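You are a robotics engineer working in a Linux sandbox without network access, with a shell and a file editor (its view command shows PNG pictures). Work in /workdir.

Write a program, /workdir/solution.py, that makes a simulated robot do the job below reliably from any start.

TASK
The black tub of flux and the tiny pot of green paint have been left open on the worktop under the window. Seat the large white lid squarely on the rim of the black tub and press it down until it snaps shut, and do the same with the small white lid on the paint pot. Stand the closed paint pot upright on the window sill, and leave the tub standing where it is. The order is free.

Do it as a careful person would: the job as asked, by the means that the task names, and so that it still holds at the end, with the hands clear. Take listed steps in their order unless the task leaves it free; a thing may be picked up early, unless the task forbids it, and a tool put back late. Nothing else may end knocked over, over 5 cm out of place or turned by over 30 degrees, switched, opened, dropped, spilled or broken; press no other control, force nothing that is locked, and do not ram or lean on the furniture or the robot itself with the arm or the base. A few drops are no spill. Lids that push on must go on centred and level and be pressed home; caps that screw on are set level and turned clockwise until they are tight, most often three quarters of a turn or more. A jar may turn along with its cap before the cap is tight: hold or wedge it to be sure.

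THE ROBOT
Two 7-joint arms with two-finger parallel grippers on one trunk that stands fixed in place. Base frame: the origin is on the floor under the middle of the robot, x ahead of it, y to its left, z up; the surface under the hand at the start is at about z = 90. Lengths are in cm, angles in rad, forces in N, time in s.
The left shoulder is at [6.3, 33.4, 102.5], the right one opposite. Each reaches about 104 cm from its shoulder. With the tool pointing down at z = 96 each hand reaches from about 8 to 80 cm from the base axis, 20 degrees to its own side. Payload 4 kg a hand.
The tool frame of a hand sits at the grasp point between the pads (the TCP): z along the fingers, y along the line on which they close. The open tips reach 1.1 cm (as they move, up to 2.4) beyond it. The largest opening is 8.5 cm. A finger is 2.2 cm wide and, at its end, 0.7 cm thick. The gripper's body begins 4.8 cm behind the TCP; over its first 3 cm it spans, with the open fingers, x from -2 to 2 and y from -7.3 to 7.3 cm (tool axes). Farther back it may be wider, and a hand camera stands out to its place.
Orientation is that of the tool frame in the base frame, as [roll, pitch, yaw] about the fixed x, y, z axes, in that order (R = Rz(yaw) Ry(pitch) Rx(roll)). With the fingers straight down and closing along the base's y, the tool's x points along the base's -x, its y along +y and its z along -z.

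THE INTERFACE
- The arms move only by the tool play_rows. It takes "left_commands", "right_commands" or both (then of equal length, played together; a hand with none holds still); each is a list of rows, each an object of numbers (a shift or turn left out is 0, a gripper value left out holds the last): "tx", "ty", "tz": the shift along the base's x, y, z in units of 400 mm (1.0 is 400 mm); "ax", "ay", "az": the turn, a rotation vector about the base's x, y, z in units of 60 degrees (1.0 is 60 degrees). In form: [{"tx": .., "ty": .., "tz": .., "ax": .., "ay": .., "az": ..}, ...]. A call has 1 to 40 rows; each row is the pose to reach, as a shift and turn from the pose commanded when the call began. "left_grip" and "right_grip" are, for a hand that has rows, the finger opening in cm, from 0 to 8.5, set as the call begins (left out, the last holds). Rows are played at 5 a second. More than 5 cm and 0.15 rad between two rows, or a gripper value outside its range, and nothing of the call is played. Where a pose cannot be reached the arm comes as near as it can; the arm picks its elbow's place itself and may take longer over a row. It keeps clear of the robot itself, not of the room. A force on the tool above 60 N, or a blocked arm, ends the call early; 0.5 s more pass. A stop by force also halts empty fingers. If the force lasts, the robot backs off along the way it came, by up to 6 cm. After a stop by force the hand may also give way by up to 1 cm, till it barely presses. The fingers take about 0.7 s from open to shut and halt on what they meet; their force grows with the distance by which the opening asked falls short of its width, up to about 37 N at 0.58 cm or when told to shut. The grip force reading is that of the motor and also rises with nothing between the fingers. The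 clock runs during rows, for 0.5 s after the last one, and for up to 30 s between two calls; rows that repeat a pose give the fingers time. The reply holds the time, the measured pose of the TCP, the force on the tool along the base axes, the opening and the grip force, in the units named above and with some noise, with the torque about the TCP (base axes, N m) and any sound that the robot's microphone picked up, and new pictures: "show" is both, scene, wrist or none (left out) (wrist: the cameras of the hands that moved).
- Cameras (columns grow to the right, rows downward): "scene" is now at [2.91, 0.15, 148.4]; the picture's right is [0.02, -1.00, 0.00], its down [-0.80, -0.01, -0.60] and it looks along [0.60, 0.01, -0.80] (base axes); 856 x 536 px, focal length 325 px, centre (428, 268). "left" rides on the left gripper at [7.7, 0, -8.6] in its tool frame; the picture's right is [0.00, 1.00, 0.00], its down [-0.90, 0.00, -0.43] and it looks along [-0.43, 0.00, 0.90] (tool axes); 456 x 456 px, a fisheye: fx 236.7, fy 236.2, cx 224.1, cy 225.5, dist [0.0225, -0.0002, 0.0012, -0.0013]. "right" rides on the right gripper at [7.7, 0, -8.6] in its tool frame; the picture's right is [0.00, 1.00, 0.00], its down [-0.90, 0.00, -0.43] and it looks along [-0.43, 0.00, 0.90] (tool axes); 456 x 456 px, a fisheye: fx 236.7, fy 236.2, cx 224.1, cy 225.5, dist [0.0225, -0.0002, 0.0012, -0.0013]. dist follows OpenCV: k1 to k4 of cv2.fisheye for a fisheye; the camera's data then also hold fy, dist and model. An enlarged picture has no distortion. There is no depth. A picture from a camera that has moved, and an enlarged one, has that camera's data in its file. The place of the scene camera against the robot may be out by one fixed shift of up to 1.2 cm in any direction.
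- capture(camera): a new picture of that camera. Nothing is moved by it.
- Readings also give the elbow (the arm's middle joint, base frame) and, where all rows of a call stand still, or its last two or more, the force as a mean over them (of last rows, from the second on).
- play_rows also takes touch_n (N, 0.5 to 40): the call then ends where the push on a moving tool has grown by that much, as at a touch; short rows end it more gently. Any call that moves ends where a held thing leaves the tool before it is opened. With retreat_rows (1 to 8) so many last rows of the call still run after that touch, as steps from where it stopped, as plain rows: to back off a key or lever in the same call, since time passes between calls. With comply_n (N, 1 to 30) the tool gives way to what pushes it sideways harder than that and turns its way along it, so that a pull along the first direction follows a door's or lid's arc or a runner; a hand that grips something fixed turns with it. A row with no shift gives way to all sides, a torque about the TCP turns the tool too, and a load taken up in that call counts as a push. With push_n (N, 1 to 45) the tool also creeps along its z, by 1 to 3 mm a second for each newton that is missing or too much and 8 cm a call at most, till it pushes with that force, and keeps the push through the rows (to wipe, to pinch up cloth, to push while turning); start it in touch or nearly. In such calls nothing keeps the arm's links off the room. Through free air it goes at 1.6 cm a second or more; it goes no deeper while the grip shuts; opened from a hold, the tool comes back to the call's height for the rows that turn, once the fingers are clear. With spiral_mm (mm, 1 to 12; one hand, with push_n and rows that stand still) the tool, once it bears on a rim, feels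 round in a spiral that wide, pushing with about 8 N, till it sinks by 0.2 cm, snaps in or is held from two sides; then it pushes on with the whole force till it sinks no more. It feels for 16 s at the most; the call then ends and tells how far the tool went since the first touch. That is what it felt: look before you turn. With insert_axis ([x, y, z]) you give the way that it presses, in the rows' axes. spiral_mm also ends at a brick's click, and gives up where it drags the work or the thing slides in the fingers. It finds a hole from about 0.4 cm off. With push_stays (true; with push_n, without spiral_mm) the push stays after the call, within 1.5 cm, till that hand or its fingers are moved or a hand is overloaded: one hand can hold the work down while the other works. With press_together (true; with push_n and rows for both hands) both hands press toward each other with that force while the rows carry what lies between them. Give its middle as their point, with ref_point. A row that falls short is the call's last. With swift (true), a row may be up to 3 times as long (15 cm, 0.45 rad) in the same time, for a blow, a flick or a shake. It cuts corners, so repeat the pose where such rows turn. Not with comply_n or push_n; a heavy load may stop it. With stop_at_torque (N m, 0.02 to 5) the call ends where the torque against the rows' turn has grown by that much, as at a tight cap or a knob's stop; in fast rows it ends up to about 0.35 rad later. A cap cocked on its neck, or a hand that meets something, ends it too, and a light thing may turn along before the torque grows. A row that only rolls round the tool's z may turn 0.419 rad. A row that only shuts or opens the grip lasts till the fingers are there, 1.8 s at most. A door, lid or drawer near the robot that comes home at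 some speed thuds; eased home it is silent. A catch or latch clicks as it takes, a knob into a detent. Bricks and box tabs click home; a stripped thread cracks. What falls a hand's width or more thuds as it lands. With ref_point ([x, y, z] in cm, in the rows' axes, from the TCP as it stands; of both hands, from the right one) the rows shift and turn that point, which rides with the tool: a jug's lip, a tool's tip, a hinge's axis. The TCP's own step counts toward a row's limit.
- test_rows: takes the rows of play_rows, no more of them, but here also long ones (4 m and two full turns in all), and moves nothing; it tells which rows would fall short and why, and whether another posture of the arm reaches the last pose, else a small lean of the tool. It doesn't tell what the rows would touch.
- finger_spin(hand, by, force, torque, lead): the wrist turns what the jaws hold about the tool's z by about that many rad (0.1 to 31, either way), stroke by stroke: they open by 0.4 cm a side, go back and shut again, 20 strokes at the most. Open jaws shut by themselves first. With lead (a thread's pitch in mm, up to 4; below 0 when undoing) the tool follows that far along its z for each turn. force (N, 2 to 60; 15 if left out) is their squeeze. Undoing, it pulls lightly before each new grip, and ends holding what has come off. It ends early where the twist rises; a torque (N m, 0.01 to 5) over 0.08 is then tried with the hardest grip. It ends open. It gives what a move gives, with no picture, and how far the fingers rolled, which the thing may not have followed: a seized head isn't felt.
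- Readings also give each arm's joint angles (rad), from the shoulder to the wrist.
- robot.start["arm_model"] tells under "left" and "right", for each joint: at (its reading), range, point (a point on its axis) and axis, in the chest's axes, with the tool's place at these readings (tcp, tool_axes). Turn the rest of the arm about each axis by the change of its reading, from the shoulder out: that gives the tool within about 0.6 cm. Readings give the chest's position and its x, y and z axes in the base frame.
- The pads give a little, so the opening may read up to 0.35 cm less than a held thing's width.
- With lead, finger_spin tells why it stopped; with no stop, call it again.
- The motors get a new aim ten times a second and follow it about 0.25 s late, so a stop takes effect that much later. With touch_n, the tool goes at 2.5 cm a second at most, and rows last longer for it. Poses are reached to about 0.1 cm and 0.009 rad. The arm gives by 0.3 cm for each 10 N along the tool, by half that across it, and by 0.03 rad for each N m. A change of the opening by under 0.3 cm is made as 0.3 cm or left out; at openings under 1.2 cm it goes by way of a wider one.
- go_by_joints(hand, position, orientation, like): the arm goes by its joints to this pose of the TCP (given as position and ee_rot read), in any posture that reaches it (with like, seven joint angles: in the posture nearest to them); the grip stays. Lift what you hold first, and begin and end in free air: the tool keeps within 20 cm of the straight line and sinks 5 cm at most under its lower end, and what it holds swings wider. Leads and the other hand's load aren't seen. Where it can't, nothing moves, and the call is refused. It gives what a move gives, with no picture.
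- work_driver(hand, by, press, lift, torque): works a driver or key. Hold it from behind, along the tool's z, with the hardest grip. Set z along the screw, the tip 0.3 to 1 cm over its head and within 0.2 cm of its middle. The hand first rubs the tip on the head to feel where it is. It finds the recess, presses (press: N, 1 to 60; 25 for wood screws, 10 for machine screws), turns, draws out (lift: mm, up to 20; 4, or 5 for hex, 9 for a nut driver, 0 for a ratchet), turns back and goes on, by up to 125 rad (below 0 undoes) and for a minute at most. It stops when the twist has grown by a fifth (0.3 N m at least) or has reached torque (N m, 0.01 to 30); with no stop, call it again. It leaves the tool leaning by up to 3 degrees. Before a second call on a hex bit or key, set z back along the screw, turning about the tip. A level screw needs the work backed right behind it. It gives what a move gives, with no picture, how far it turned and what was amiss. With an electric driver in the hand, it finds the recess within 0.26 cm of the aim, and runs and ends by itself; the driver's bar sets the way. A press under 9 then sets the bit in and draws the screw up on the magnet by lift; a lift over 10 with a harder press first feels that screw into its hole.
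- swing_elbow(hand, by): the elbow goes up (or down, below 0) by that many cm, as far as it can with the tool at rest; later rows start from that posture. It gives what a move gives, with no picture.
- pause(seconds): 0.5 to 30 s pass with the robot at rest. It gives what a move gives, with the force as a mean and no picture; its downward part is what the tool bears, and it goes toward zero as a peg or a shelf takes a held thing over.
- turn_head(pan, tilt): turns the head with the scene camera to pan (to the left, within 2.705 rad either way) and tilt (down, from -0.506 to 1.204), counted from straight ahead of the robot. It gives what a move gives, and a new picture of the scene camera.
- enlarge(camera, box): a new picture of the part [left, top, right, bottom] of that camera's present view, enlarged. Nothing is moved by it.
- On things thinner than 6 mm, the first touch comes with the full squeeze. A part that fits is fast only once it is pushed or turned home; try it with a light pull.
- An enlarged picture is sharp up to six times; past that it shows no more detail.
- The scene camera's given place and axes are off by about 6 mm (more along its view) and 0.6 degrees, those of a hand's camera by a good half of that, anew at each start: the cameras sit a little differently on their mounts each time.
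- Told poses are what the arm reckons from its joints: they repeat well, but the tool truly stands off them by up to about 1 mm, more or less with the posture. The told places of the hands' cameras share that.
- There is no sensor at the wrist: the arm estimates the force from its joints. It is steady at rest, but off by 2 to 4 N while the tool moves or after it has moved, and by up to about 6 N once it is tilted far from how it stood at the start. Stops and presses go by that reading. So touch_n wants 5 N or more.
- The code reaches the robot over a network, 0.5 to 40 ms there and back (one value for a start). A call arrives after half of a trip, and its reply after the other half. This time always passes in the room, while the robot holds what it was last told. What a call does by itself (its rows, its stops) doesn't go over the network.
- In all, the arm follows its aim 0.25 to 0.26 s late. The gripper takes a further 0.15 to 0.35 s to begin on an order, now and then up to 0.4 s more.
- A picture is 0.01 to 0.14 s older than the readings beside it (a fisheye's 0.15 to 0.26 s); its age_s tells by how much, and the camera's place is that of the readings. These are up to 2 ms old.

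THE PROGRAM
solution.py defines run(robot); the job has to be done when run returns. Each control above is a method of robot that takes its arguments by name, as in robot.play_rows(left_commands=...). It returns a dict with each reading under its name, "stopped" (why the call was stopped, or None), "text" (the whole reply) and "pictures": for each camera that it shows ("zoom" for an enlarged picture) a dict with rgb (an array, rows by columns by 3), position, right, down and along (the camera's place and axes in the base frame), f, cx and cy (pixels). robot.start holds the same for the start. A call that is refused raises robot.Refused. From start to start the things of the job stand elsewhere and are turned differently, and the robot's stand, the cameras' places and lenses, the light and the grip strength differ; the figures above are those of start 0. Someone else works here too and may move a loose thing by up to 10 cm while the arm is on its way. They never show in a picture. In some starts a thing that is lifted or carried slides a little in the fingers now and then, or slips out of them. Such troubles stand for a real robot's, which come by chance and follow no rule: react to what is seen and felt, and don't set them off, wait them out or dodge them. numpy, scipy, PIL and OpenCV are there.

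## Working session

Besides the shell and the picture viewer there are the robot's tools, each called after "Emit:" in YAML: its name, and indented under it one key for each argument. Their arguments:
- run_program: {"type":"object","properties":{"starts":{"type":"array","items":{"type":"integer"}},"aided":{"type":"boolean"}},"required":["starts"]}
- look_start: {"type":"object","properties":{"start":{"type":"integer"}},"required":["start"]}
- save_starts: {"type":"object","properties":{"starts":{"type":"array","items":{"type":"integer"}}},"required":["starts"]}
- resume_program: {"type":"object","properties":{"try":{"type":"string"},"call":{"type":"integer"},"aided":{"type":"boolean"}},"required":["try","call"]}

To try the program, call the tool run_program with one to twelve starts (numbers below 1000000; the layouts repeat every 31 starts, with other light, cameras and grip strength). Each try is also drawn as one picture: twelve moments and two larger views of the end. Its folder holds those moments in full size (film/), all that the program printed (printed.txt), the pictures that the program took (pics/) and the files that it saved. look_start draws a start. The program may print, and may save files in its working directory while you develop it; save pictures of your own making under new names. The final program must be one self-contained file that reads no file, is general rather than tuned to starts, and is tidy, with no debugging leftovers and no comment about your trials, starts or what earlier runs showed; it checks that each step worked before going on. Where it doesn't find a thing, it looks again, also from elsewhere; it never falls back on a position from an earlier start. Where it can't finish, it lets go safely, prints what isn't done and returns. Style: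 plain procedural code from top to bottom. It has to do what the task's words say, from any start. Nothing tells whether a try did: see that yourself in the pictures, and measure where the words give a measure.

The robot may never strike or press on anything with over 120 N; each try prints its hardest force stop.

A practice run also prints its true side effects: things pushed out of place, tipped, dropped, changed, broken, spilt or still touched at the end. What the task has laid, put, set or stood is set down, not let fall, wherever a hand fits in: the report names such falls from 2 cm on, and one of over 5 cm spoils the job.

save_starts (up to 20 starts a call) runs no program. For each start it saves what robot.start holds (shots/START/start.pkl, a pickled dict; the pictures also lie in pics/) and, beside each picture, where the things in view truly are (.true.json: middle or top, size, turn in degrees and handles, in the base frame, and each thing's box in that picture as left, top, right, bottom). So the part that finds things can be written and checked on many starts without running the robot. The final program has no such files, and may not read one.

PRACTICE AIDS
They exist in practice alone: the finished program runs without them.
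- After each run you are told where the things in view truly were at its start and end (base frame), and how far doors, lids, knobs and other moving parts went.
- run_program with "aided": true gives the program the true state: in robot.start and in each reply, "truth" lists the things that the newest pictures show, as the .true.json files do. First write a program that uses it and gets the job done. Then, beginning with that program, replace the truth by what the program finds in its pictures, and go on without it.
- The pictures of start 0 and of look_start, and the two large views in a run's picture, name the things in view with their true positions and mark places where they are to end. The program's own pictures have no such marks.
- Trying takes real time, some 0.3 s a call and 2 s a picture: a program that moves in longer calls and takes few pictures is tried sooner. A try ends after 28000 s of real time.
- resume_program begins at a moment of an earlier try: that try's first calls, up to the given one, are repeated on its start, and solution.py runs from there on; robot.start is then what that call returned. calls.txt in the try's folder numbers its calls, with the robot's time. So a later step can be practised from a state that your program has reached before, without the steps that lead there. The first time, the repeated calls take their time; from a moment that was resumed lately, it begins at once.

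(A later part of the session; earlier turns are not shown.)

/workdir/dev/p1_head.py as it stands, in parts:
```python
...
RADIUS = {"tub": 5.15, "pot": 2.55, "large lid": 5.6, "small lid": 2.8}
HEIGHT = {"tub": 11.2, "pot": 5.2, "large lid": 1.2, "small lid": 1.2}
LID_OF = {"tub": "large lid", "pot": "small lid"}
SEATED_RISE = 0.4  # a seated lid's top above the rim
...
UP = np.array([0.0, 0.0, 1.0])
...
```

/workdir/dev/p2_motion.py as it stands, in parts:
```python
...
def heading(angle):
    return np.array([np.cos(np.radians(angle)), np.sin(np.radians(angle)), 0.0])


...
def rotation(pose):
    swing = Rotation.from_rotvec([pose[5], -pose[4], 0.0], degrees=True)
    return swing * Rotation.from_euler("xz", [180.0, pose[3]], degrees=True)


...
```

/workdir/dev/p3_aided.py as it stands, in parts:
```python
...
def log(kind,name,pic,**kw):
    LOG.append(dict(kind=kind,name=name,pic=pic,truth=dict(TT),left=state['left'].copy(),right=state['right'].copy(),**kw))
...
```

View /workdir/pics/a.png

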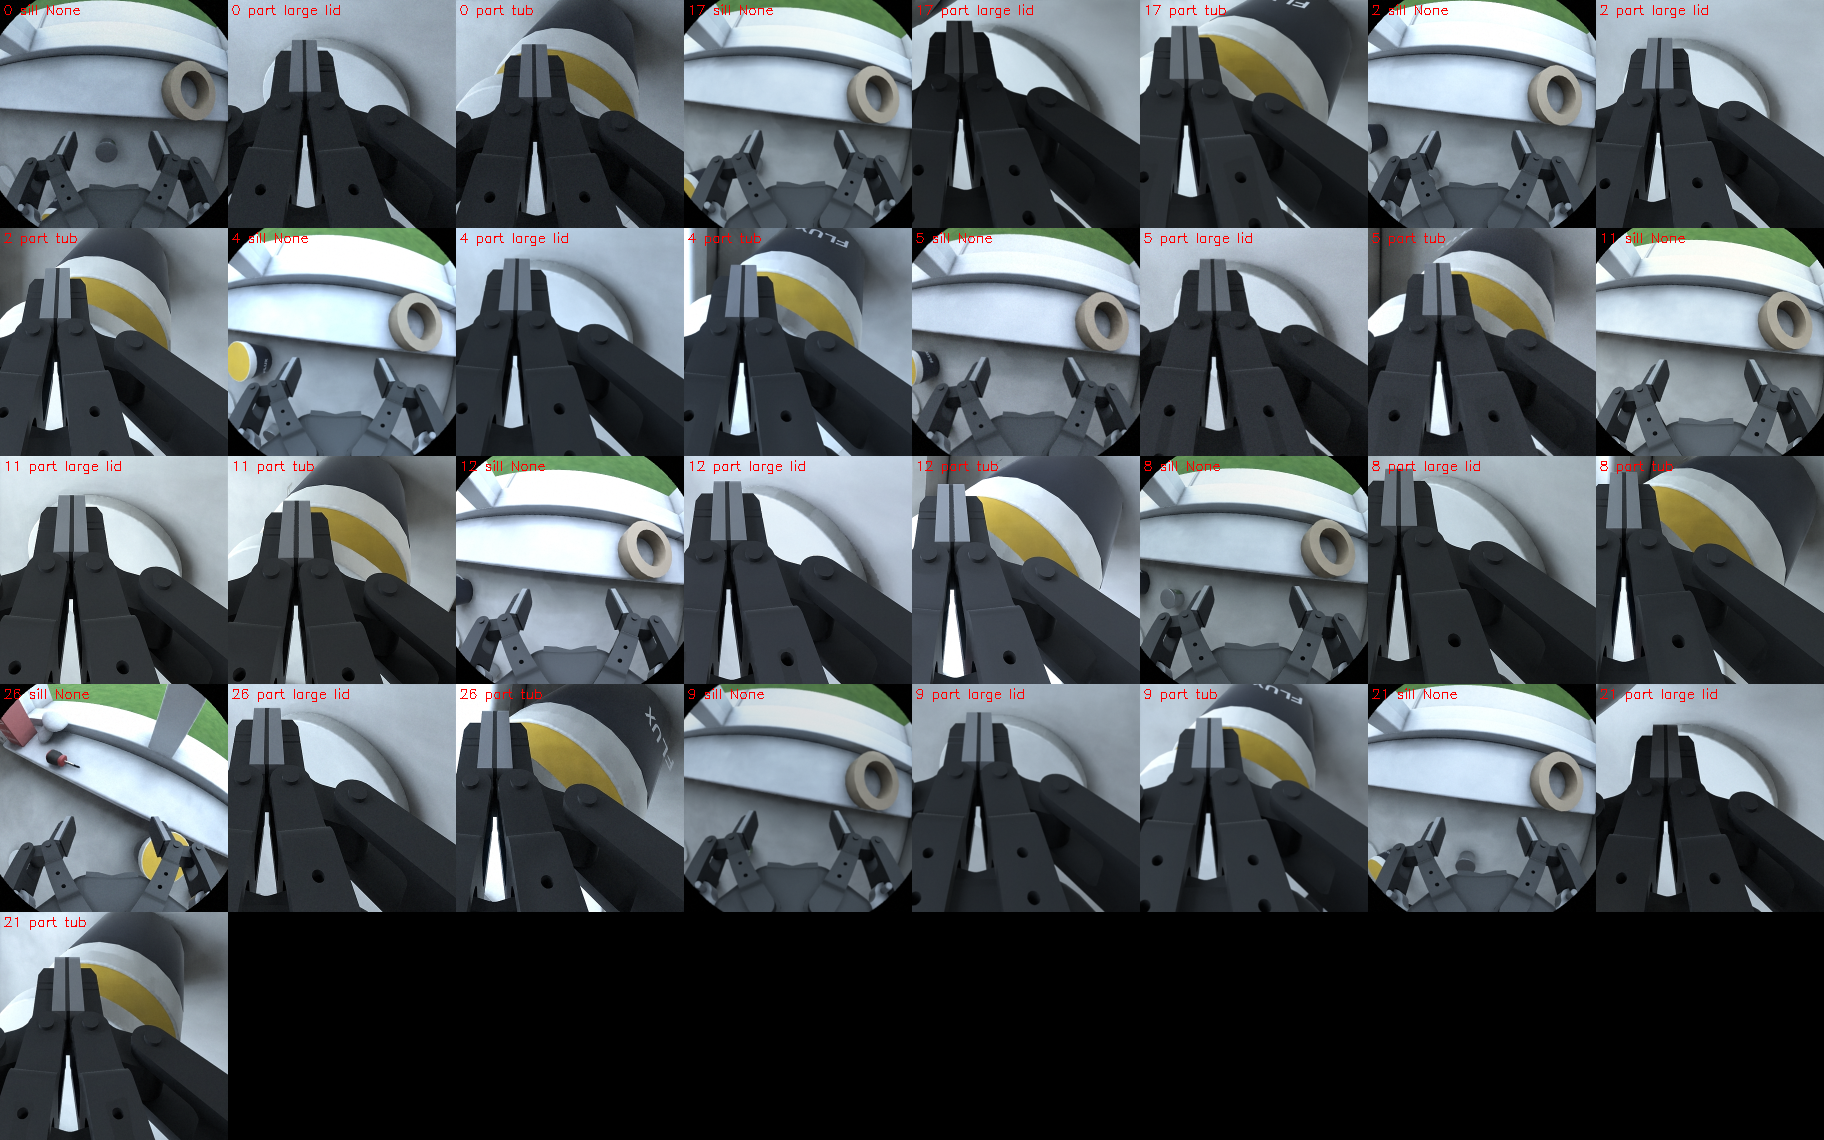

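View /workdir/pics/b.png

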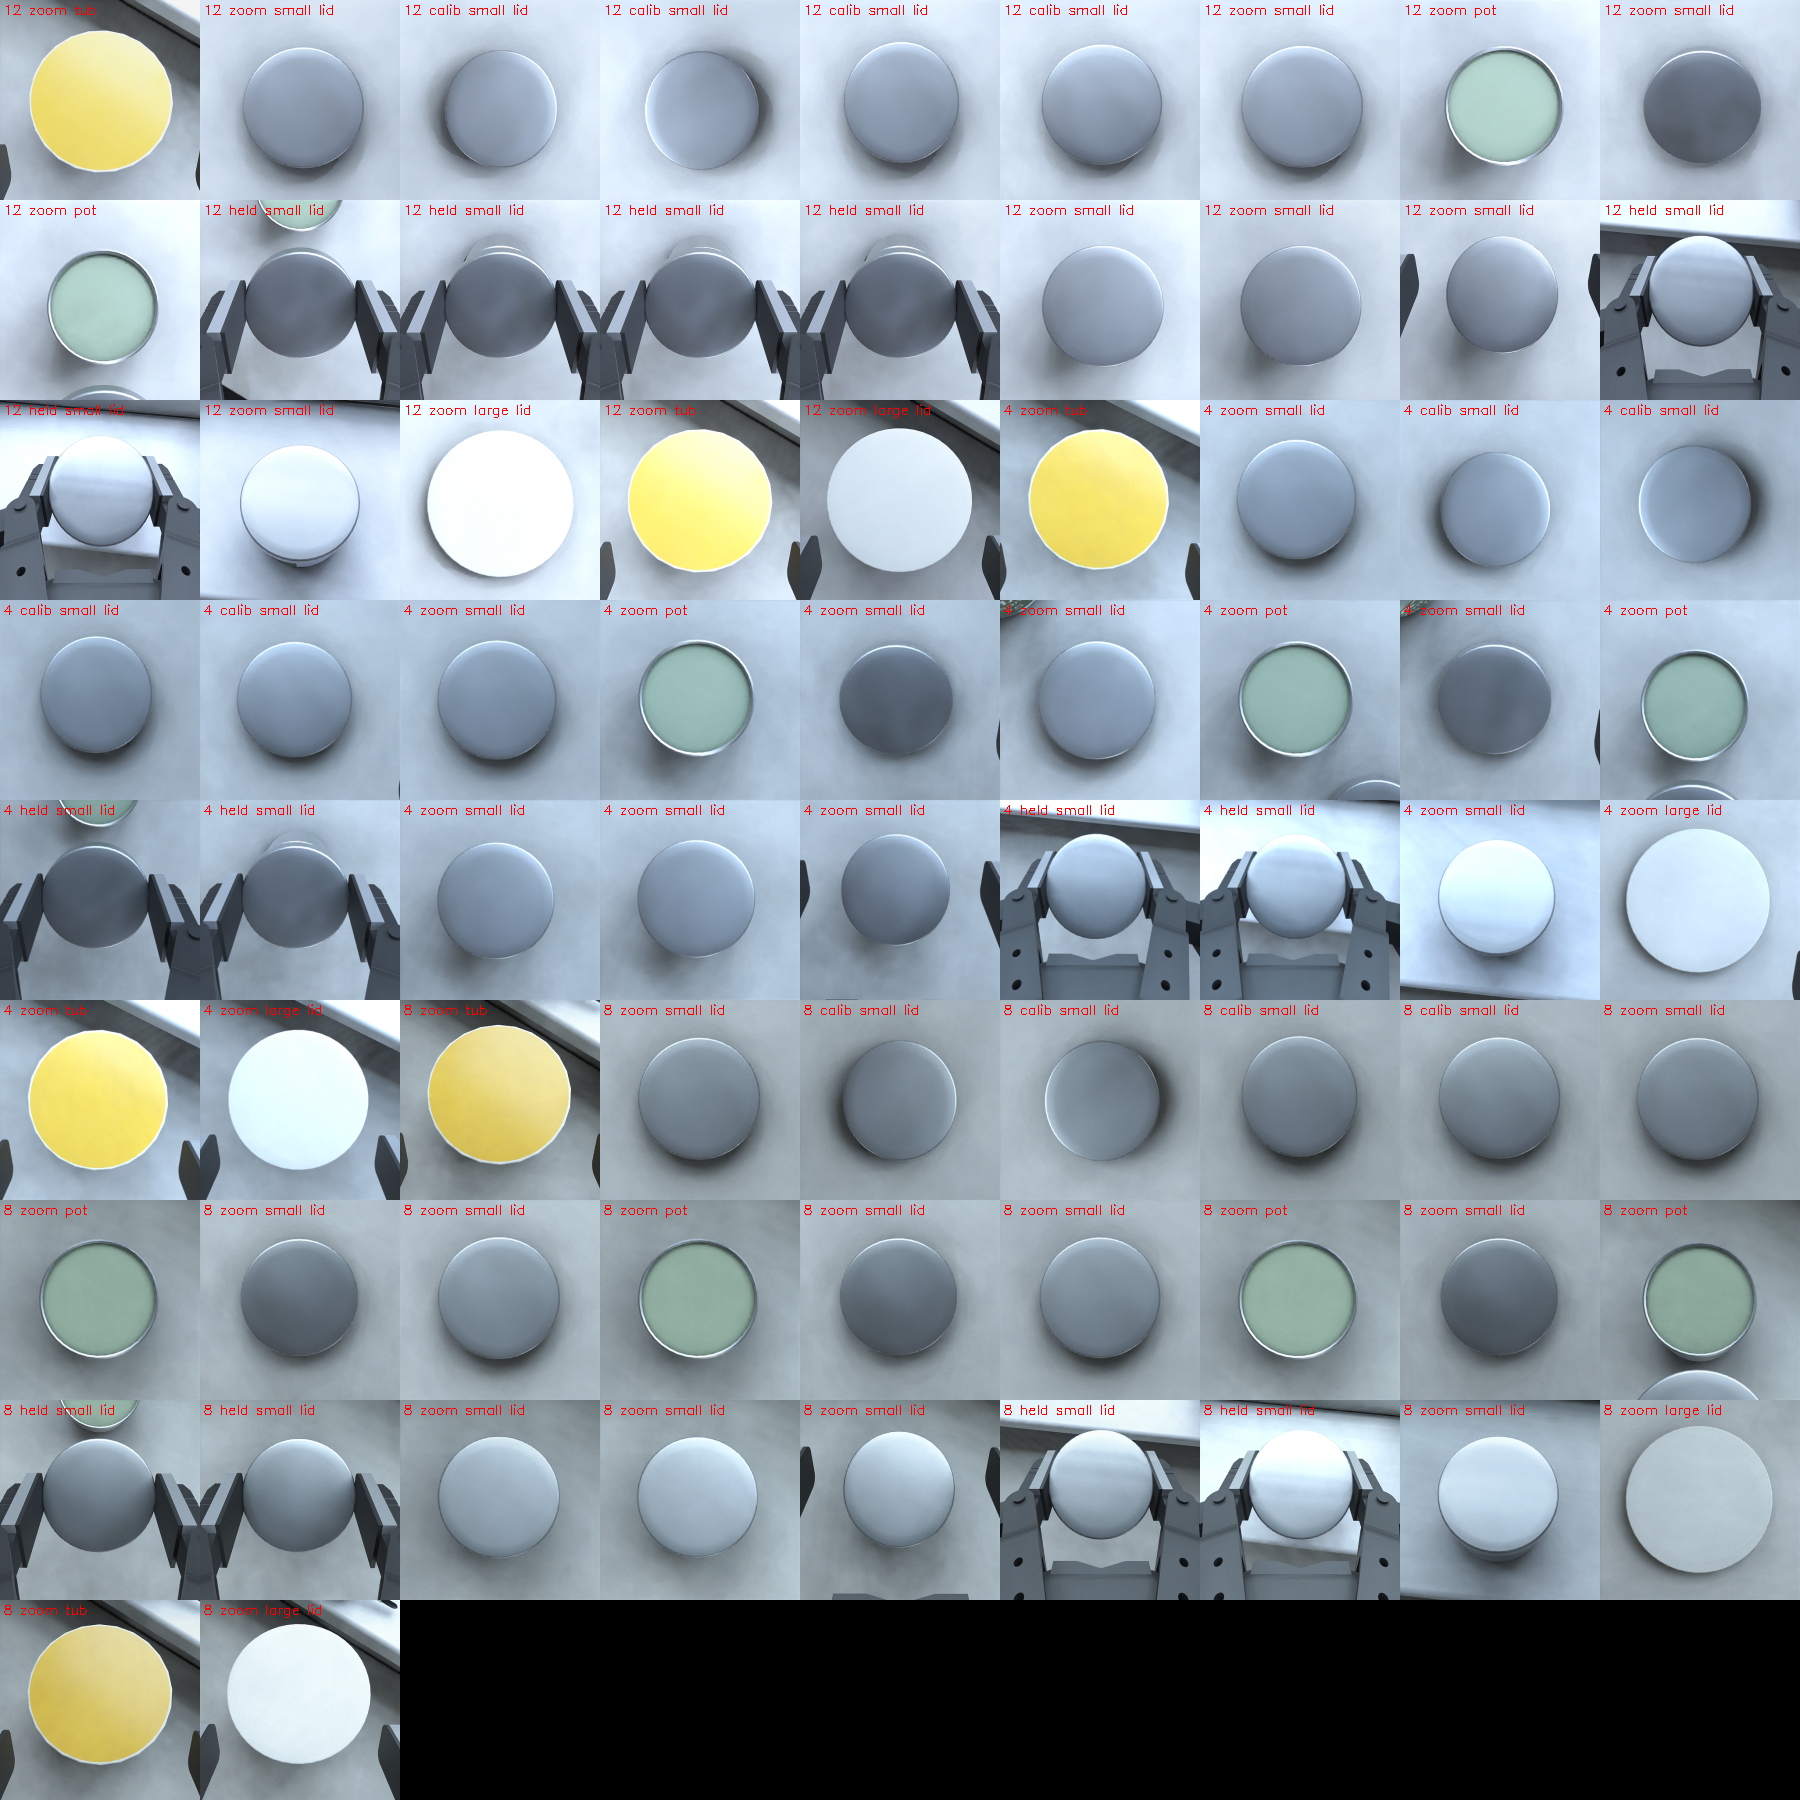

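```bash
cd /workdir; cat > dev/p3_vision.py <<'EOF'


# ---------------------------------------------------------------- reading pictures

def project(pic, points):
    """The columns and rows at which points of the base frame show in a picture."""
    rays = np.asarray(points, float) - pic["position"]
    x, y, z = rays @ pic["right"], rays @ pic["down"], rays @ pic["along"]
    if pic.get("model") == "fisheye":
        off_axis = np.hypot(x, y) + 1e-9
        angle = np.arctan2(off_axis, z)
        scale = angle * (1 + sum(k * angle ** (2 * i + 2) for i, k in enumerate(pic["dist"]))) / off_axis
    else:
        scale = 1 / np.maximum(z, 1e-3)
    return pic["cx"] + pic["f"] * x * scale, pic["cy"] + pic.get("fy", pic["f"]) * y * scale


def shades(pic, points, blur=0.5):
    """The logarithms of red, green and blue at a grid of points."""
    columns, rows = (values.astype(np.float32) for values in project(pic, points))
    rgb = cv2.GaussianBlur(pic["rgb"].astype(np.float32), (0, 0), blur)
    return np.log(cv2.remap(rgb, columns, rows, cv2.INTER_LINEAR, borderMode=cv2.BORDER_REPLICATE) + 10.0)


def level_grid(centre, span_x, span_y, cell):
    x, y = np.mgrid[-span_x:span_x:cell, -span_y:span_y:cell]
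    return np.dstack([x, y, np.zeros_like(x)]) + centre


def ring_scores(values, radius):
    """For each cell, the share of a circle of this many cells about it that edges run along."""
    gx, gy = np.gradient(cv2.GaussianBlur(values, (0, 0), 0.9), axis=(0, 1))
    strength = gx ** 2 + gy ** 2 + FAINT_EDGE ** 2
    size = int(radius) + 3
    x, y = np.mgrid[-size:size + 1, -size:size + 1]
    ring = np.exp(-0.5 * ((np.hypot(x, y) - radius) / 0.7) ** 2)
    ring, twice = ring / ring.sum(), 2 * np.arctan2(y, x)
    return (cv2.filter2D((gx ** 2 - gy ** 2) / strength, -1, ring * np.cos(twice))
            + cv2.filter2D(2 * gx * gy / strength, -1, ring * np.sin(twice)))


def disc_means(values, radius):
    size = int(radius)
    disc = (np.hypot(*np.mgrid[-size:size + 1, -size:size + 1]) <= radius).astype(float)
    return cv2.filter2D(values, -1, disc / disc.sum())
EOF
cat > dev/vt.py <<'EOF'
import pickle,glob,sys,numpy as np,cv2
from PIL import Image
for f in ('p1_head','p2_motion','p3_vision'): exec(open(f'/workdir/dev/{f}.py').read())
TRUE={'tub':'flux tub','pot':'paint tester pot','large lid':'flux tub lid','small lid':'paint tester pot lid'}
def logs(pats):
    for p in pats:
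        for f in sorted(glob.glob(f'/workdir/runs/{p}/log.pkl')):
            yield f.split('/')[-2],pickle.load(open(f,'rb'))
def ttop(e,name=None):
    name=name or e['name']; t=e['truth'].get(TRUE[name])
    return None if t is None else np.array(t['centre'])+HEIGHT[name]/2*UP
def montage(ims,out,cols):
    H=max(i.shape[0] for i in ims); W=max(i.shape[1] for i in ims); rows=(len(ims)+cols-1)//cols
    M=np.zeros((rows*H,cols*W,3),np.uint8)
    for i,im in enumerate(ims): M[i//cols*H:i//cols*H+im.shape[0],i%cols*W:i%cols*W+im.shape[1]]=im if im.ndim==3 else im[...,None]
    Image.fromarray(M).save(out)
EOF
cat > dev/t2.py <<'EOF'
exec(open('/workdir/dev/vt.py').read())
# polar unwraps about the true centre, to see the edges
ims=[]
for run,L in logs(['018_start12','018_start4','017_start8']):
    done=set()
    for e in L:
        if e['kind'] in('zoom','held') and (e['kind'],e['name']) not in done:
            done.add((e['kind'],e['name']))
            t=ttop(e); R=RADIUS[e['name']]
            r=R+np.arange(-0.8,0.8,0.01); a=np.arange(0,360,1.0)
            P=t+r[:,None,None]*np.array([heading(x) for x in a])[None]
            im=np.clip(np.exp(shades(e['pic'],P))-10,0,255).astype(np.uint8).copy()
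            im[80,::6]=(255,0,0); cv2.putText(im,e['kind']+' '+e['name'],(3,14),0,0.45,(255,0,0),1); ims.append(im)
montage(ims,'/workdir/pics/a.png',5)
EOF
python3 dev/t2.py
```

```text
(no output)
```

View /workdir/pics/a.png

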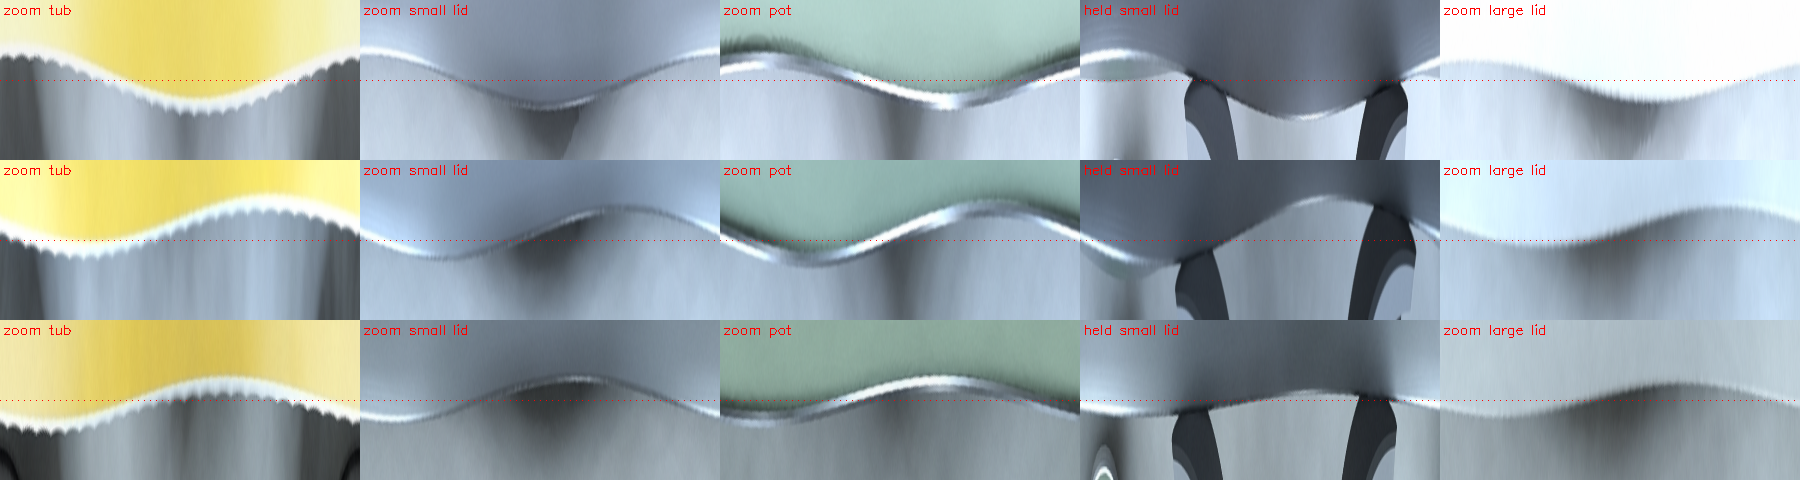

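```bash
cd /workdir; cat >> dev/p3_vision.py <<'EOF'


def tone_of(name, colours):
    """What sets a top apart: yellowness for the flux, greenness for the paint, brightness for a lid."""
    return colours @ np.array(TONE[name], np.float32)


def fit_circle(pic, name, top, radius):
    """The centre and radius of the edge that runs near this level circle."""
    angles = np.radians(np.arange(0.0, 360.0, 2.0))
    outward = np.c_[np.cos(angles), np.sin(angles), np.zeros_like(angles)]
    offsets = np.arange(-0.4, 0.4, 0.01)
    circle = np.r_[top[:2], radius]
    for window in (0.12, 0.06):
        points = np.r_[circle[:2], top[2]] + (circle[2] + offsets)[None, :, None] * outward[:, None]
        tone = cv2.GaussianBlur(tone_of(name, shades(pic, points)), (0, 0), sigmaX=2.5, sigmaY=1.0)
        fall = -np.gradient(tone, axis=1)
        edge = (np.maximum(fall, 0) if name in LID_OF else np.abs(fall)) * np.exp(-0.5 * (offsets / window) ** 2)
        found = points[np.arange(len(angles)), edge.argmax(axis=1)]
        weight = np.minimum(edge.max(axis=1) / np.percentile(edge.max(axis=1), 75), 1.0)

        def misses(guess):
            return np.r_[weight * (np.hypot(*(found[:, :2] - guess[:2]).T) - guess[2]), np.full(4, guess[2] - radius)]

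        circle = least_squares(misses, circle, loss="cauchy", f_scale=0.03).x
    return np.r_[circle[:2], top[2]], circle[2]


def match_top(pic, name, near, span, cell, rises=(0.0,)):
    """The score and place of the best circle of this top's size about a place."""
    best = (-1.0, near)
    for rise in rises:
        grid = level_grid(near + rise * UP, span + RADIUS[name] + 0.5, span + RADIUS[name] + 0.5, cell)
        scores = ring_scores(tone_of(name, shades(pic, grid, 0.8)), EDGE_RADIUS[name] / cell)
        scores[np.linalg.norm(grid[..., :2] - near[:2], axis=-1) > span] = -1
        at = np.unravel_index(scores.argmax(), scores.shape)
        best = max(best, (float(scores[at]), grid[at]), key=lambda pair: pair[0])
    return best
EOF
python3 - <<'EOF'
p=open('/workdir/dev/p1_head.py').read()
p=p.replace('''LID_OF = ''','''EDGE_RADIUS = {"tub": 4.95, "pot": 2.35, "large lid": 5.6, "small lid": 2.78}  # of the edge that is measured
TONE = {"tub": [0.25, 0.25, -0.5], "pot": [-1.0, 2.0, -1.0], "large lid": [0.33] * 3, "small lid": [0.33] * 3}
FAINT_EDGE = 0.008
LID_OF = ''')
open('/workdir/dev/p1_head.py','w').write(p)
EOF
cat > dev/t3.py <<'EOF'
exec(open('/workdir/dev/vt.py').read())
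import time
def fix(pic,pose,mount):
    turn=rotation(pose); sw=turn*Rotation.from_rotvec(mount[3:],degrees=True)*turn.inv()
    return dict(pic,position=pic['position']+turn.apply(mount[:3]),**{k:sw.apply(pic[k]) for k in('right','down','along')})
def meas(pic,e,held=False):
    name=e['name']; near=e['near']+np.r_[np.random.uniform(-.6,.6,2),0]
    s,top=match_top(pic,name,near,1.8,0.07,(-1,-.5,0,.5) if held else (0,))
    c,r=fit_circle(pic,name,top,EDGE_RADIUS[name])
    return s,c,r
res={}
for run,L in logs(sys.argv[1:]):
    cal=[e for e in L if e['kind']=='calib']
    if not cal: continue
    first=[e for e in L if e['kind']=='zoom' and e['name']=='small lid'][0]
    views=[(e['right'],e['pic'],meas(e['pic'],e)) for e in [first]+cal]
    z=91.2
    def misses(p):
        out=[p[:3]/0.35,p[3:6]/0.25]
        for pose,pic,(s,c,r) in views:
            q=fix(pic,pose,p[:6]); u,v=project(pic,c); u2,v2=project(q,np.r_[p[6:8],z])
            k=np.linalg.norm(c-pic['position'])/pic['f']
            out.append(np.array([u-u2,v-v2])*k/0.035)
        return np.concatenate(out)
    f=least_squares(misses,np.r_[np.zeros(6),views[0][2][1][:2]]); m=f.x[:6]
    print(run,'mount',np.round(m,2),'lid err',np.round(f.x[6:]-ttop(first)[:2],2),'maxres %.2f'%(np.abs(f.fun[6:]).max()*0.035))
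    for e in L:
        if e['kind'] in('zoom','held','part','calib'):
            pic=fix(e['pic'],e['right'],m); s,c,r=meas(pic,e,e['kind']=='held'); t=ttop(e)
            if e['kind']=='held': c=pic['position']+(c-pic['position'])*EDGE_RADIUS[e['name']]/r
            ray=t-pic['position']; ob=np.degrees(np.arctan2(np.hypot(*ray[:2]),-ray[2]))
            hd=heading(e['right'][3]); d=c-t
            res.setdefault((e['kind'],e['name'],round(t[2]) if e['kind']!='held' else round(t[2]/10),ob>12),[]).append([s,d@hd,d@np.cross(UP,hd),d[2],r,ob])
np.set_printoptions(precision=2,suppress=True,linewidth=200)
for k in sorted(res):
    a=np.array(res[k]); print(k,len(a),'score min %.2f mean %.2f'%(a[:,0].min(),a[:,0].mean()),'err mean',a[:,1:4].mean(0),'sd',a[:,1:4].std(0),'max',np.abs(a[:,1:4]).max(0),'r %.3f+-%.3f'%(a[:,4].mean(),a[:,4].std()),'obl %.0f'%a[:,5].mean())
EOF
time python3 dev/t3.py '016_start1' '017_start[289]*' '018_*'
```

```text
016_start1 mount [-0.29 -0.02  0.35 -0.17 -0.1   0.24] lid err [-0.39 -0.07] maxres 0.02
017_start21 mount [ 0.56 -0.14  0.03 -0.07 -0.19  0.06] lid err [-0.43 -0.05] maxres 0.04
017_start26 mount [ 0.16  0.09  0.42 -0.01  0.11  0.57] lid err [-0.22 -0.07] maxres 0.10
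017_start8 mount [ 0.04  0.02 -0.23  0.08 -0.63 -0.35] lid err [-0.42 -0.09] maxres 0.15
017_start9 mount [-0.07  0.18 -0.27 -0.35 -0.46  0.07] lid err [-0.44  0.02] maxres 0.05
018_start0 mount [ 0.32 -0.18  0.01 -0.18 -0.29  0.11] lid err [-0.35 -0.14] maxres 0.04
018_start11 mount [-0.3   0.17  0.12  0.52  0.25 -0.52] lid err [-0.2  -0.12] maxres 0.05
018_start12 mount [ 0.09 -0.06  0.33 -0.05  0.17 -0.11] lid err [-0.4  -0.03] maxres 0.06
018_start17 mount [-0.32 -0.37 -0.56 -0.11  1.34 -0.09] lid err [-0.33 -0.03] maxres 0.17
018_start2 mount [-0.35  0.44 -0.41 -0.25  1.43  0.11] lid err [-0.48 -0.02] maxres 0.18
018_start4 mount [ 0.08  0.39 -0.04  0.32 -0.23 -0.28] lid err [-0.38 -0.14] maxres 0.03
018_start5 mount [-0.6  -0.23 -0.18  0.13  1.3   0.18] lid err [-0.43 -0.12] maxres 0.16
('calib', 'small lid', 91, np.False_) 48 score min 0.72 mean 0.78 err mean [-0.22 -0.02  0.  ] sd [0.22 0.29 0.  ] max [0.77 0.64 0.  ] r 2.780+-0.019 obl 1
('held', 'small lid', 10, np.True_) 30 score min 0.78 mean 0.83 err mean [-0.1   0.   -0.23] sd [0.18 0.07 0.25] max [0.51 0.15 0.54] r 2.808+-0.029 obl 23
('held', 'small lid', 11, np.False_) 18 score min 0.75 mean 0.88 err mean [-0.09  0.02 -0.1 ] sd [0.18 0.08 0.23] max [0.36 0.15 0.45] r 2.877+-0.035 obl 5
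('held', 'small lid', 11, np.True_) 6 score min 0.81 mean 0.88 err mean [ 0.24  0.04 -0.23] sd [0.12 0.07 0.05] max [0.43 0.13 0.3 ] r 2.860+-0.012 obl 16
('part', 'large lid', 91, np.True_) 11 score min 0.26 mean 0.33 err mean [ 0.96 -0.65  0.  ] sd [0.13 0.43 0.  ] max [1.15 1.63 0.  ] r 5.589+-0.010 obl 50
('part', 'tub', 101, np.True_) 11 score min 0.22 mean 0.24 err mean [ 0.01 -0.05  0.  ] sd [0.17 0.13 0.  ] max [0.3  0.28 0.  ] r 4.950+-0.009 obl 48
('zoom', 'large lid', 91, np.False_) 12 score min 0.83 mean 0.87 err mean [0.01 0.02 0.  ] sd [0.12 0.1  0.  ] max [0.22 0.21 0.  ] r 5.528+-0.049 obl 1
('zoom', 'large lid', 102, np.False_) 10 score min 0.49 mean 0.75 err mean [0.02 0.02 0.  ] sd [0.13 0.09 0.  ] max [0.19 0.17 0.  ] r 5.503+-0.038 obl 2
('zoom', 'large lid', 102, np.True_) 1 score min 0.97 mean 0.97 err mean [-0.11 -0.02  0.  ] sd [0. 0. 0.] max [0.11 0.02 0.  ] r 5.674+-0.000 obl 14
('zoom', 'pot', 95, np.False_) 29 score min 0.48 mean 0.82 err mean [ 0.   -0.01  0.  ] sd [0.13 0.05 0.  ] max [0.31 0.12 0.  ] r 2.436+-0.034 obl 3
('zoom', 'small lid', 91, np.False_) 32 score min 0.76 mean 0.79 err mean [-0.33 -0.02  0.  ] sd [0.16 0.08 0.  ] max [0.56 0.2  0.  ] r 2.780+-0.021 obl 2
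('zoom', 'small lid', 91, np.True_) 14 score min 0.92 mean 0.95 err mean [-0.05 -0.01  0.  ] sd [0.14 0.07 0.  ] max [0.33 0.16 0.  ] r 2.746+-0.017 obl 18
('zoom', 'small lid', 96, np.False_) 35 score min 0.69 mean 0.79 err mean [0.   0.02 0.  ] sd [0.14 0.07 0.  ] max [0.27 0.14 0.  ] r 2.760+-0.028 obl 2
('zoom', 'small lid', 96, np.True_) 1 score min 0.87 mean 0.87 err mean [ 0.32 -0.02  0.  ] sd [0. 0. 0.] max [0.32 0.02 0.  ] r 2.715+-0.000 obl 14
('zoom', 'small lid', 105, np.False_) 8 score min 0.70 mean 0.77 err mean [-0.02  0.01  0.  ] sd [0.1  0.08 0.  ] max [0.22 0.11 0.  ] r 2.737+-0.008 obl 8
('zoom', 'small lid', 105, np.True_) 4 score min 0.74 mean 0.85 err mean [-0.01  0.08  0.  ] sd [0.15 0.07 0.  ] max [0.21 0.2  0.  ] r 2.754+-0.028 obl 18
('zoom', 'tub', 101, np.False_) 22 score min 0.88 mean 0.98 err mean [0.01 0.03 0.  ] sd [0.12 0.09 0.  ] max [0.19 0.17 0.  ] r 4.960+-0.035 obl 2
('zoom', 'tub', 101, np.True_) 2 score min 0.47 mean 0.48 err mean [-0.12 -0.02  0.  ] sd [0.02 0.   0.  ] max [0.15 0.02 0.  ] r 5.135+-0.002 obl 15
real	0m9.000s
user	0m8.396s
sys	0m0.688s
```

```bash
cd /workdir; cat > dev/t4.py <<'EOF'
exec(open('/workdir/dev/vt.py').read())
ims=[]
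for run,L in logs(['018_start12','018_start4']):
    for e in L[:9]:
        if e['kind'] in('zoom','calib'):
            pic=e['pic']; name=e['name']
            s,top=match_top(pic,name,e['near'],1.8,0.07); c,r=fit_circle(pic,name,top,EDGE_RADIUS[name])
            im=pic['rgb'].copy()
            for cc,rr,col in ((top,EDGE_RADIUS[name],(0,0,255)),(c,r,(255,0,0)),(ttop(e),EDGE_RADIUS[name],(0,255,0))):
                u,v=project(pic,cc+rr*np.array([heading(a) for a in range(0,360,10)]))
                for a,b in zip(u,v): cv2.circle(im,(int(round(a)),int(round(b))),2,col,-1)
            cv2.putText(im,'%.2f %s'%(s,np.round(c-ttop(e),2)),(3,20),0,0.6,(255,0,0),2); ims.append(cv2.resize(im,(300,300),interpolation=cv2.INTER_AREA))
montage(ims,'/workdir/pics/a.png',6)
EOF
python3 dev/t4.py
```

```text
(no output)
```

View /workdir/pics/a.png

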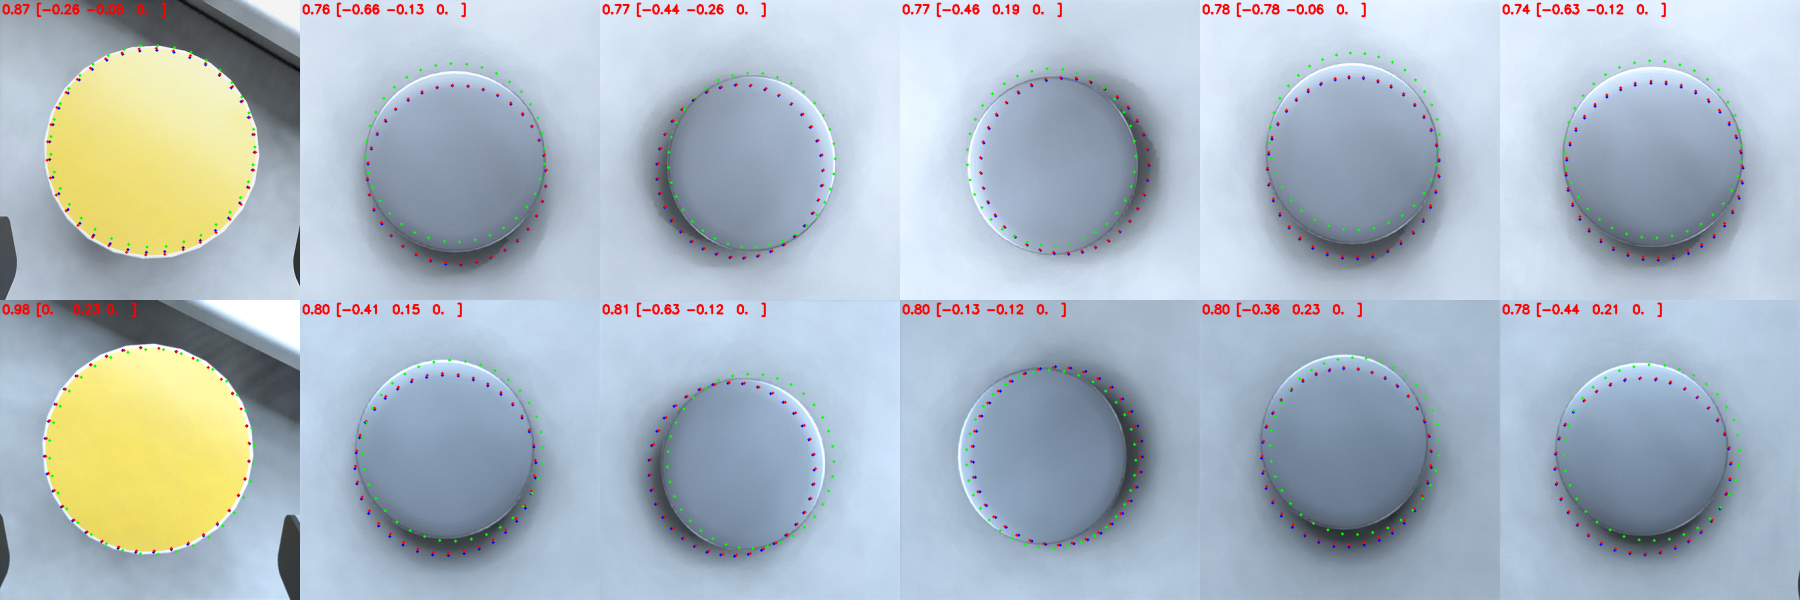

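```bash
cd /workdir; python3 - <<'EOF'
p=open('dev/p3_vision.py').read()
a=p.index('def ring_scores'); b=p.index('def disc_means')
p=p[:a]+'''def ring_scores(values, radius):
    """For each cell, the share of a circle of this many cells about it that sharp edges run along."""
    detail = cv2.GaussianBlur(values, (0, 0), 0.7) - cv2.GaussianBlur(values, (0, 0), 2.0)
    gx, gy = np.gradient(detail)
    xx, yy, xy = (cv2.GaussianBlur(product, (0, 0), 0.8) for product in (gx * gx, gy * gy, gx * gy))
    strength = xx + yy + FAINT_EDGE ** 2
    size = int(radius) + 3
    x, y = np.mgrid[-size:size + 1, -size:size + 1]
    ring = np.exp(-0.5 * ((np.hypot(x, y) - radius) / 0.7) ** 2)
    ring, twice = ring / ring.sum(), 2 * np.arctan2(y, x)
    return (cv2.filter2D((xx - yy) / strength, -1, ring * np.cos(twice))
            + cv2.filter2D(2 * xy / strength, -1, ring * np.sin(twice)))


'''+p[b:]
p=p.replace('''        tone = cv2.GaussianBlur(tone_of(name, shades(pic, points)), (0, 0), sigmaX=2.5, sigmaY=1.0)
        fall = -np.gradient(tone, axis=1)
''','''        tone = tone_of(name, shades(pic, points))
        sharp, soft = (cv2.GaussianBlur(tone, (0, 0), sigmaX=blur, sigmaY=1.0) for blur in (2.0, 10.0))
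        fall = np.gradient(soft - sharp, axis=1)
''').replace('for window in (0.12, 0.06):','for window in (0.15, 0.08, 0.08):')
open('dev/p3_vision.py','w').write(p)
EOF
sed -i 's/1.8,0.07/1.8,0.05/' dev/t3.py dev/t4.py
for f in 0.004 0.008; do sed -i "s/^FAINT_EDGE = .*/FAINT_EDGE = $f/" dev/p1_head.py; python3 dev/t3.py '016_start1' '017_start[289]*' '018_*'; done; python3 dev/t4.py
```

```text
016_start1 mount [-0.26 -0.05  0.4  -0.24 -0.22  0.19] lid err [0.   0.05] maxres 0.02
017_start21 mount [ 0.44 -0.16 -0.07  0.05 -0.03 -0.01] lid err [-0.05  0.06] maxres 0.01
017_start26 mount [ 0.08 -0.02  0.1   0.24  0.28  0.04] lid err [-0.02  0.05] maxres 0.03
017_start8 mount [-0.31 -0.03  0.3  -0.09  0.   -0.24] lid err [0.03 0.01] maxres 0.04
017_start9 mount [-0.18  0.24 -0.37 -0.18 -0.27 -0.2 ] lid err [-0.02  0.07] maxres 0.03
018_start0 mount [ 0.19 -0.09 -0.17 -0.01 -0.03  0.11] lid err [ 0.01 -0.09] maxres 0.01
018_start11 mount [-0.18  0.17  0.43  0.04  0.1  -0.06] lid err [ 0.03 -0.13] maxres 0.03
018_start12 mount [ 0.06 -0.05  0.32 -0.03  0.2  -0.07] lid err [-0.03  0.07] maxres 0.04
018_start17 mount [ 0.2  -0.34 -0.36  0.07  0.14 -0.12] lid err [0.06 0.01] maxres 0.02
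018_start2 mount [ 0.2   0.46 -0.3  -0.28  0.14  0.19] lid err [-0.11  0.03] maxres 0.03
018_start4 mount [-0.02  0.42 -0.24  0.3   0.15 -0.31] lid err [ 0.01 -0.1 ] maxres 0.03
018_start5 mount [-0.1  -0.24  0.01  0.23  0.07 -0.06] lid err [-0.07 -0.06] maxres 0.02
('calib', 'small lid', 91, np.False_) 48 score min 0.86 mean 0.90 err mean [-0.01  0.    0.  ] sd [0.06 0.06 0.  ] max [0.13 0.13 0.  ] r 2.772+-0.008 obl 1
('held', 'small lid', 10, np.True_) 30 score min 0.89 mean 0.93 err mean [-0.05  0.   -0.18] sd [0.07 0.08 0.08] max [0.18 0.18 0.33] r 2.856+-0.019 obl 23
('held', 'small lid', 11, np.False_) 16 score min 0.84 mean 0.92 err mean [ 0.03  0.01 -0.06] sd [0.05 0.09 0.07] max [0.13 0.15 0.17] r 2.887+-0.032 obl 5
('held', 'small lid', 11, np.True_) 8 score min 0.91 mean 0.94 err mean [ 0.03  0.04 -0.12] sd [0.06 0.1  0.08] max [0.13 0.15 0.22] r 2.887+-0.017 obl 15
('part', 'large lid', 91, np.True_) 11 score min 0.21 mean 0.26 err mean [ 0.58 -0.22  0.  ] sd [0.34 0.23 0.  ] max [0.92 0.9  0.  ] r 5.574+-0.023 obl 50
('part', 'tub', 101, np.True_) 11 score min 0.24 mean 0.26 err mean [ 0.05 -0.06  0.  ] sd [0.09 0.09 0.  ] max [0.19 0.18 0.  ] r 4.937+-0.025 obl 48
('zoom', 'large lid', 91, np.False_) 12 score min 0.93 mean 0.95 err mean [0.01 0.   0.  ] sd [0.05 0.1  0.  ] max [0.09 0.19 0.  ] r 5.515+-0.018 obl 1
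('zoom', 'large lid', 102, np.False_) 10 score min 0.83 mean 0.91 err mean [0.02 0.02 0.  ] sd [0.05 0.11 0.  ] max [0.08 0.18 0.  ] r 5.516+-0.021 obl 2
('zoom', 'large lid', 102, np.True_) 1 score min 0.97 mean 0.97 err mean [0.05 0.01 0.  ] sd [0. 0. 0.] max [0.05 0.01 0.  ] r 5.509+-0.000 obl 14
('zoom', 'pot', 95, np.False_) 28 score min 0.88 mean 0.92 err mean [ 0.03 -0.01  0.  ] sd [0.06 0.07 0.  ] max [0.13 0.15 0.  ] r 2.430+-0.008 obl 2
('zoom', 'pot', 95, np.True_) 1 score min 0.93 mean 0.93 err mean [-0.03  0.02  0.  ] sd [0. 0. 0.] max [0.03 0.02 0.  ] r 2.422+-0.000 obl 13
('zoom', 'small lid', 91, np.False_) 32 score min 0.87 mean 0.90 err mean [0. 0. 0.] sd [0.06 0.07 0.  ] max [0.13 0.16 0.  ] r 2.771+-0.007 obl 2
('zoom', 'small lid', 91, np.True_) 14 score min 0.81 mean 0.87 err mean [ 0.05 -0.01  0.  ] sd [0.05 0.08 0.  ] max [0.15 0.14 0.  ] r 2.758+-0.011 obl 18
('zoom', 'small lid', 96, np.False_) 35 score min 0.89 mean 0.92 err mean [0.03 0.01 0.  ] sd [0.06 0.09 0.  ] max [0.14 0.15 0.  ] r 2.756+-0.020 obl 2
('zoom', 'small lid', 96, np.True_) 1 score min 0.95 mean 0.95 err mean [0.08 0.04 0.  ] sd [0. 0. 0.] max [0.08 0.04 0.  ] r 2.737+-0.000 obl 15
('zoom', 'small lid', 105, np.False_) 8 score min 0.93 mean 0.95 err mean [-0.02  0.01  0.  ] sd [0.06 0.09 0.  ] max [0.11 0.14 0.  ] r 2.747+-0.016 obl 8
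('zoom', 'small lid', 105, np.True_) 4 score min 0.94 mean 0.96 err mean [0.   0.08 0.  ] sd [0.04 0.08 0.  ] max [0.06 0.16 0.  ] r 2.741+-0.022 obl 18
('zoom', 'tub', 101, np.False_) 22 score min 0.84 mean 0.96 err mean [0.01 0.03 0.  ] sd [0.05 0.1  0.  ] max [0.09 0.17 0.  ] r 4.969+-0.017 obl 2
('zoom', 'tub', 101, np.True_) 2 score min 0.95 mean 0.95 err mean [0.03 0.01 0.  ] sd [0.02 0.01 0.  ] max [0.05 0.01 0.  ] r 4.989+-0.003 obl 15
016_start1 mount [-0.26 -0.05  0.4  -0.24 -0.22  0.19] lid err [0.   0.05] maxres 0.02
017_start21 mount [ 0.44 -0.16 -0.07  0.04 -0.03 -0.01] lid err [-0.05  0.06] maxres 0.01
017_start26 mount [ 0.08 -0.02  0.1   0.24  0.28  0.05] lid err [-0.02  0.05] maxres 0.03
017_start8 mount [-0.31 -0.03  0.3  -0.09  0.   -0.25] lid err [0.03 0.01] maxres 0.04
017_start9 mount [-0.17  0.24 -0.38 -0.18 -0.27 -0.2 ] lid err [-0.02  0.07] maxres 0.03
018_start0 mount [ 0.19 -0.08 -0.17 -0.   -0.03  0.11] lid err [ 0.01 -0.09] maxres 0.01
018_start11 mount [-0.19  0.17  0.44  0.04  0.1  -0.05] lid err [ 0.03 -0.13] maxres 0.03
018_start12 mount [ 0.06 -0.05  0.32 -0.03  0.2  -0.07] lid err [-0.03  0.07] maxres 0.04
018_start17 mount [ 0.2  -0.34 -0.36  0.07  0.13 -0.12] lid err [0.06 0.01] maxres 0.02
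018_start2 mount [ 0.2   0.46 -0.3  -0.28  0.14  0.19] lid err [-0.11  0.03] maxres 0.03
018_start4 mount [-0.02  0.42 -0.24  0.3   0.15 -0.31] lid err [ 0.01 -0.1 ] maxres 0.03
018_start5 mount [-0.1  -0.24  0.01  0.23  0.07 -0.06] lid err [-0.07 -0.06] maxres 0.02
('calib', 'small lid', 91, np.False_) 48 score min 0.82 mean 0.85 err mean [-0.01  0.    0.  ] sd [0.06 0.06 0.  ] max [0.13 0.13 0.  ] r 2.772+-0.008 obl 1
('held', 'small lid', 10, np.True_) 30 score min 0.87 mean 0.90 err mean [-0.04  0.   -0.17] sd [0.08 0.08 0.1 ] max [0.18 0.18 0.33] r 2.838+-0.034 obl 23
('held', 'small lid', 11, np.False_) 16 score min 0.73 mean 0.88 err mean [ 0.03  0.01 -0.06] sd [0.05 0.09 0.07] max [0.13 0.15 0.17] r 2.862+-0.048 obl 5
('held', 'small lid', 11, np.True_) 8 score min 0.87 mean 0.91 err mean [ 0.03  0.04 -0.12] sd [0.06 0.1  0.08] max [0.13 0.15 0.22] r 2.869+-0.041 obl 15
('part', 'large lid', 91, np.True_) 11 score min 0.18 mean 0.24 err mean [ 0.32 -0.05  0.  ] sd [0.37 0.54 0.  ] max [0.9  1.47 0.  ] r 5.574+-0.030 obl 50
('part', 'tub', 101, np.True_) 11 score min 0.21 mean 0.24 err mean [ 0.04 -0.05  0.  ] sd [0.09 0.09 0.  ] max [0.16 0.18 0.  ] r 4.944+-0.016 obl 48
('zoom', 'large lid', 91, np.False_) 12 score min 0.84 mean 0.89 err mean [0.01 0.   0.  ] sd [0.05 0.1  0.  ] max [0.09 0.19 0.  ] r 5.515+-0.018 obl 1
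('zoom', 'large lid', 102, np.False_) 10 score min 0.64 mean 0.82 err mean [0.02 0.02 0.  ] sd [0.05 0.11 0.  ] max [0.08 0.18 0.  ] r 5.516+-0.021 obl 2
('zoom', 'large lid', 102, np.True_) 1 score min 0.94 mean 0.94 err mean [0.05 0.01 0.  ] sd [0. 0. 0.] max [0.05 0.01 0.  ] r 5.509+-0.000 obl 14
('zoom', 'pot', 95, np.False_) 28 score min 0.78 mean 0.81 err mean [ 0.03 -0.01  0.  ] sd [0.06 0.07 0.  ] max [0.13 0.15 0.  ] r 2.430+-0.008 obl 2
('zoom', 'pot', 95, np.True_) 1 score min 0.84 mean 0.84 err mean [-0.03  0.02  0.  ] sd [0. 0. 0.] max [0.03 0.02 0.  ] r 2.422+-0.000 obl 13
('zoom', 'small lid', 91, np.False_) 32 score min 0.82 mean 0.85 err mean [0. 0. 0.] sd [0.06 0.07 0.  ] max [0.13 0.16 0.  ] r 2.771+-0.007 obl 2
('zoom', 'small lid', 91, np.True_) 14 score min 0.73 mean 0.83 err mean [ 0.05 -0.01  0.  ] sd [0.05 0.08 0.  ] max [0.15 0.14 0.  ] r 2.759+-0.012 obl 18
('zoom', 'small lid', 96, np.False_) 35 score min 0.84 mean 0.89 err mean [0.03 0.01 0.  ] sd [0.06 0.09 0.  ] max [0.14 0.15 0.  ] r 2.757+-0.019 obl 2
('zoom', 'small lid', 96, np.True_) 1 score min 0.94 mean 0.94 err mean [0.07 0.04 0.  ] sd [0. 0. 0.] max [0.07 0.04 0.  ] r 2.735+-0.000 obl 15
('zoom', 'small lid', 105, np.False_) 8 score min 0.87 mean 0.91 err mean [-0.02  0.01  0.  ] sd [0.05 0.1  0.  ] max [0.11 0.14 0.  ] r 2.753+-0.012 obl 8
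('zoom', 'small lid', 105, np.True_) 4 score min 0.90 mean 0.93 err mean [0.   0.08 0.  ] sd [0.04 0.08 0.  ] max [0.05 0.16 0.  ] r 2.741+-0.022 obl 18
('zoom', 'tub', 101, np.False_) 22 score min 0.65 mean 0.90 err mean [0.01 0.03 0.  ] sd [0.05 0.1  0.  ] max [0.1  0.17 0.  ] r 4.969+-0.018 obl 2
('zoom', 'tub', 101, np.True_) 2 score min 0.85 mean 0.85 err mean [0.03 0.01 0.  ] sd [0.02 0.01 0.  ] max [0.05 0.01 0.  ] r 4.988+-0.003 obl 15
```

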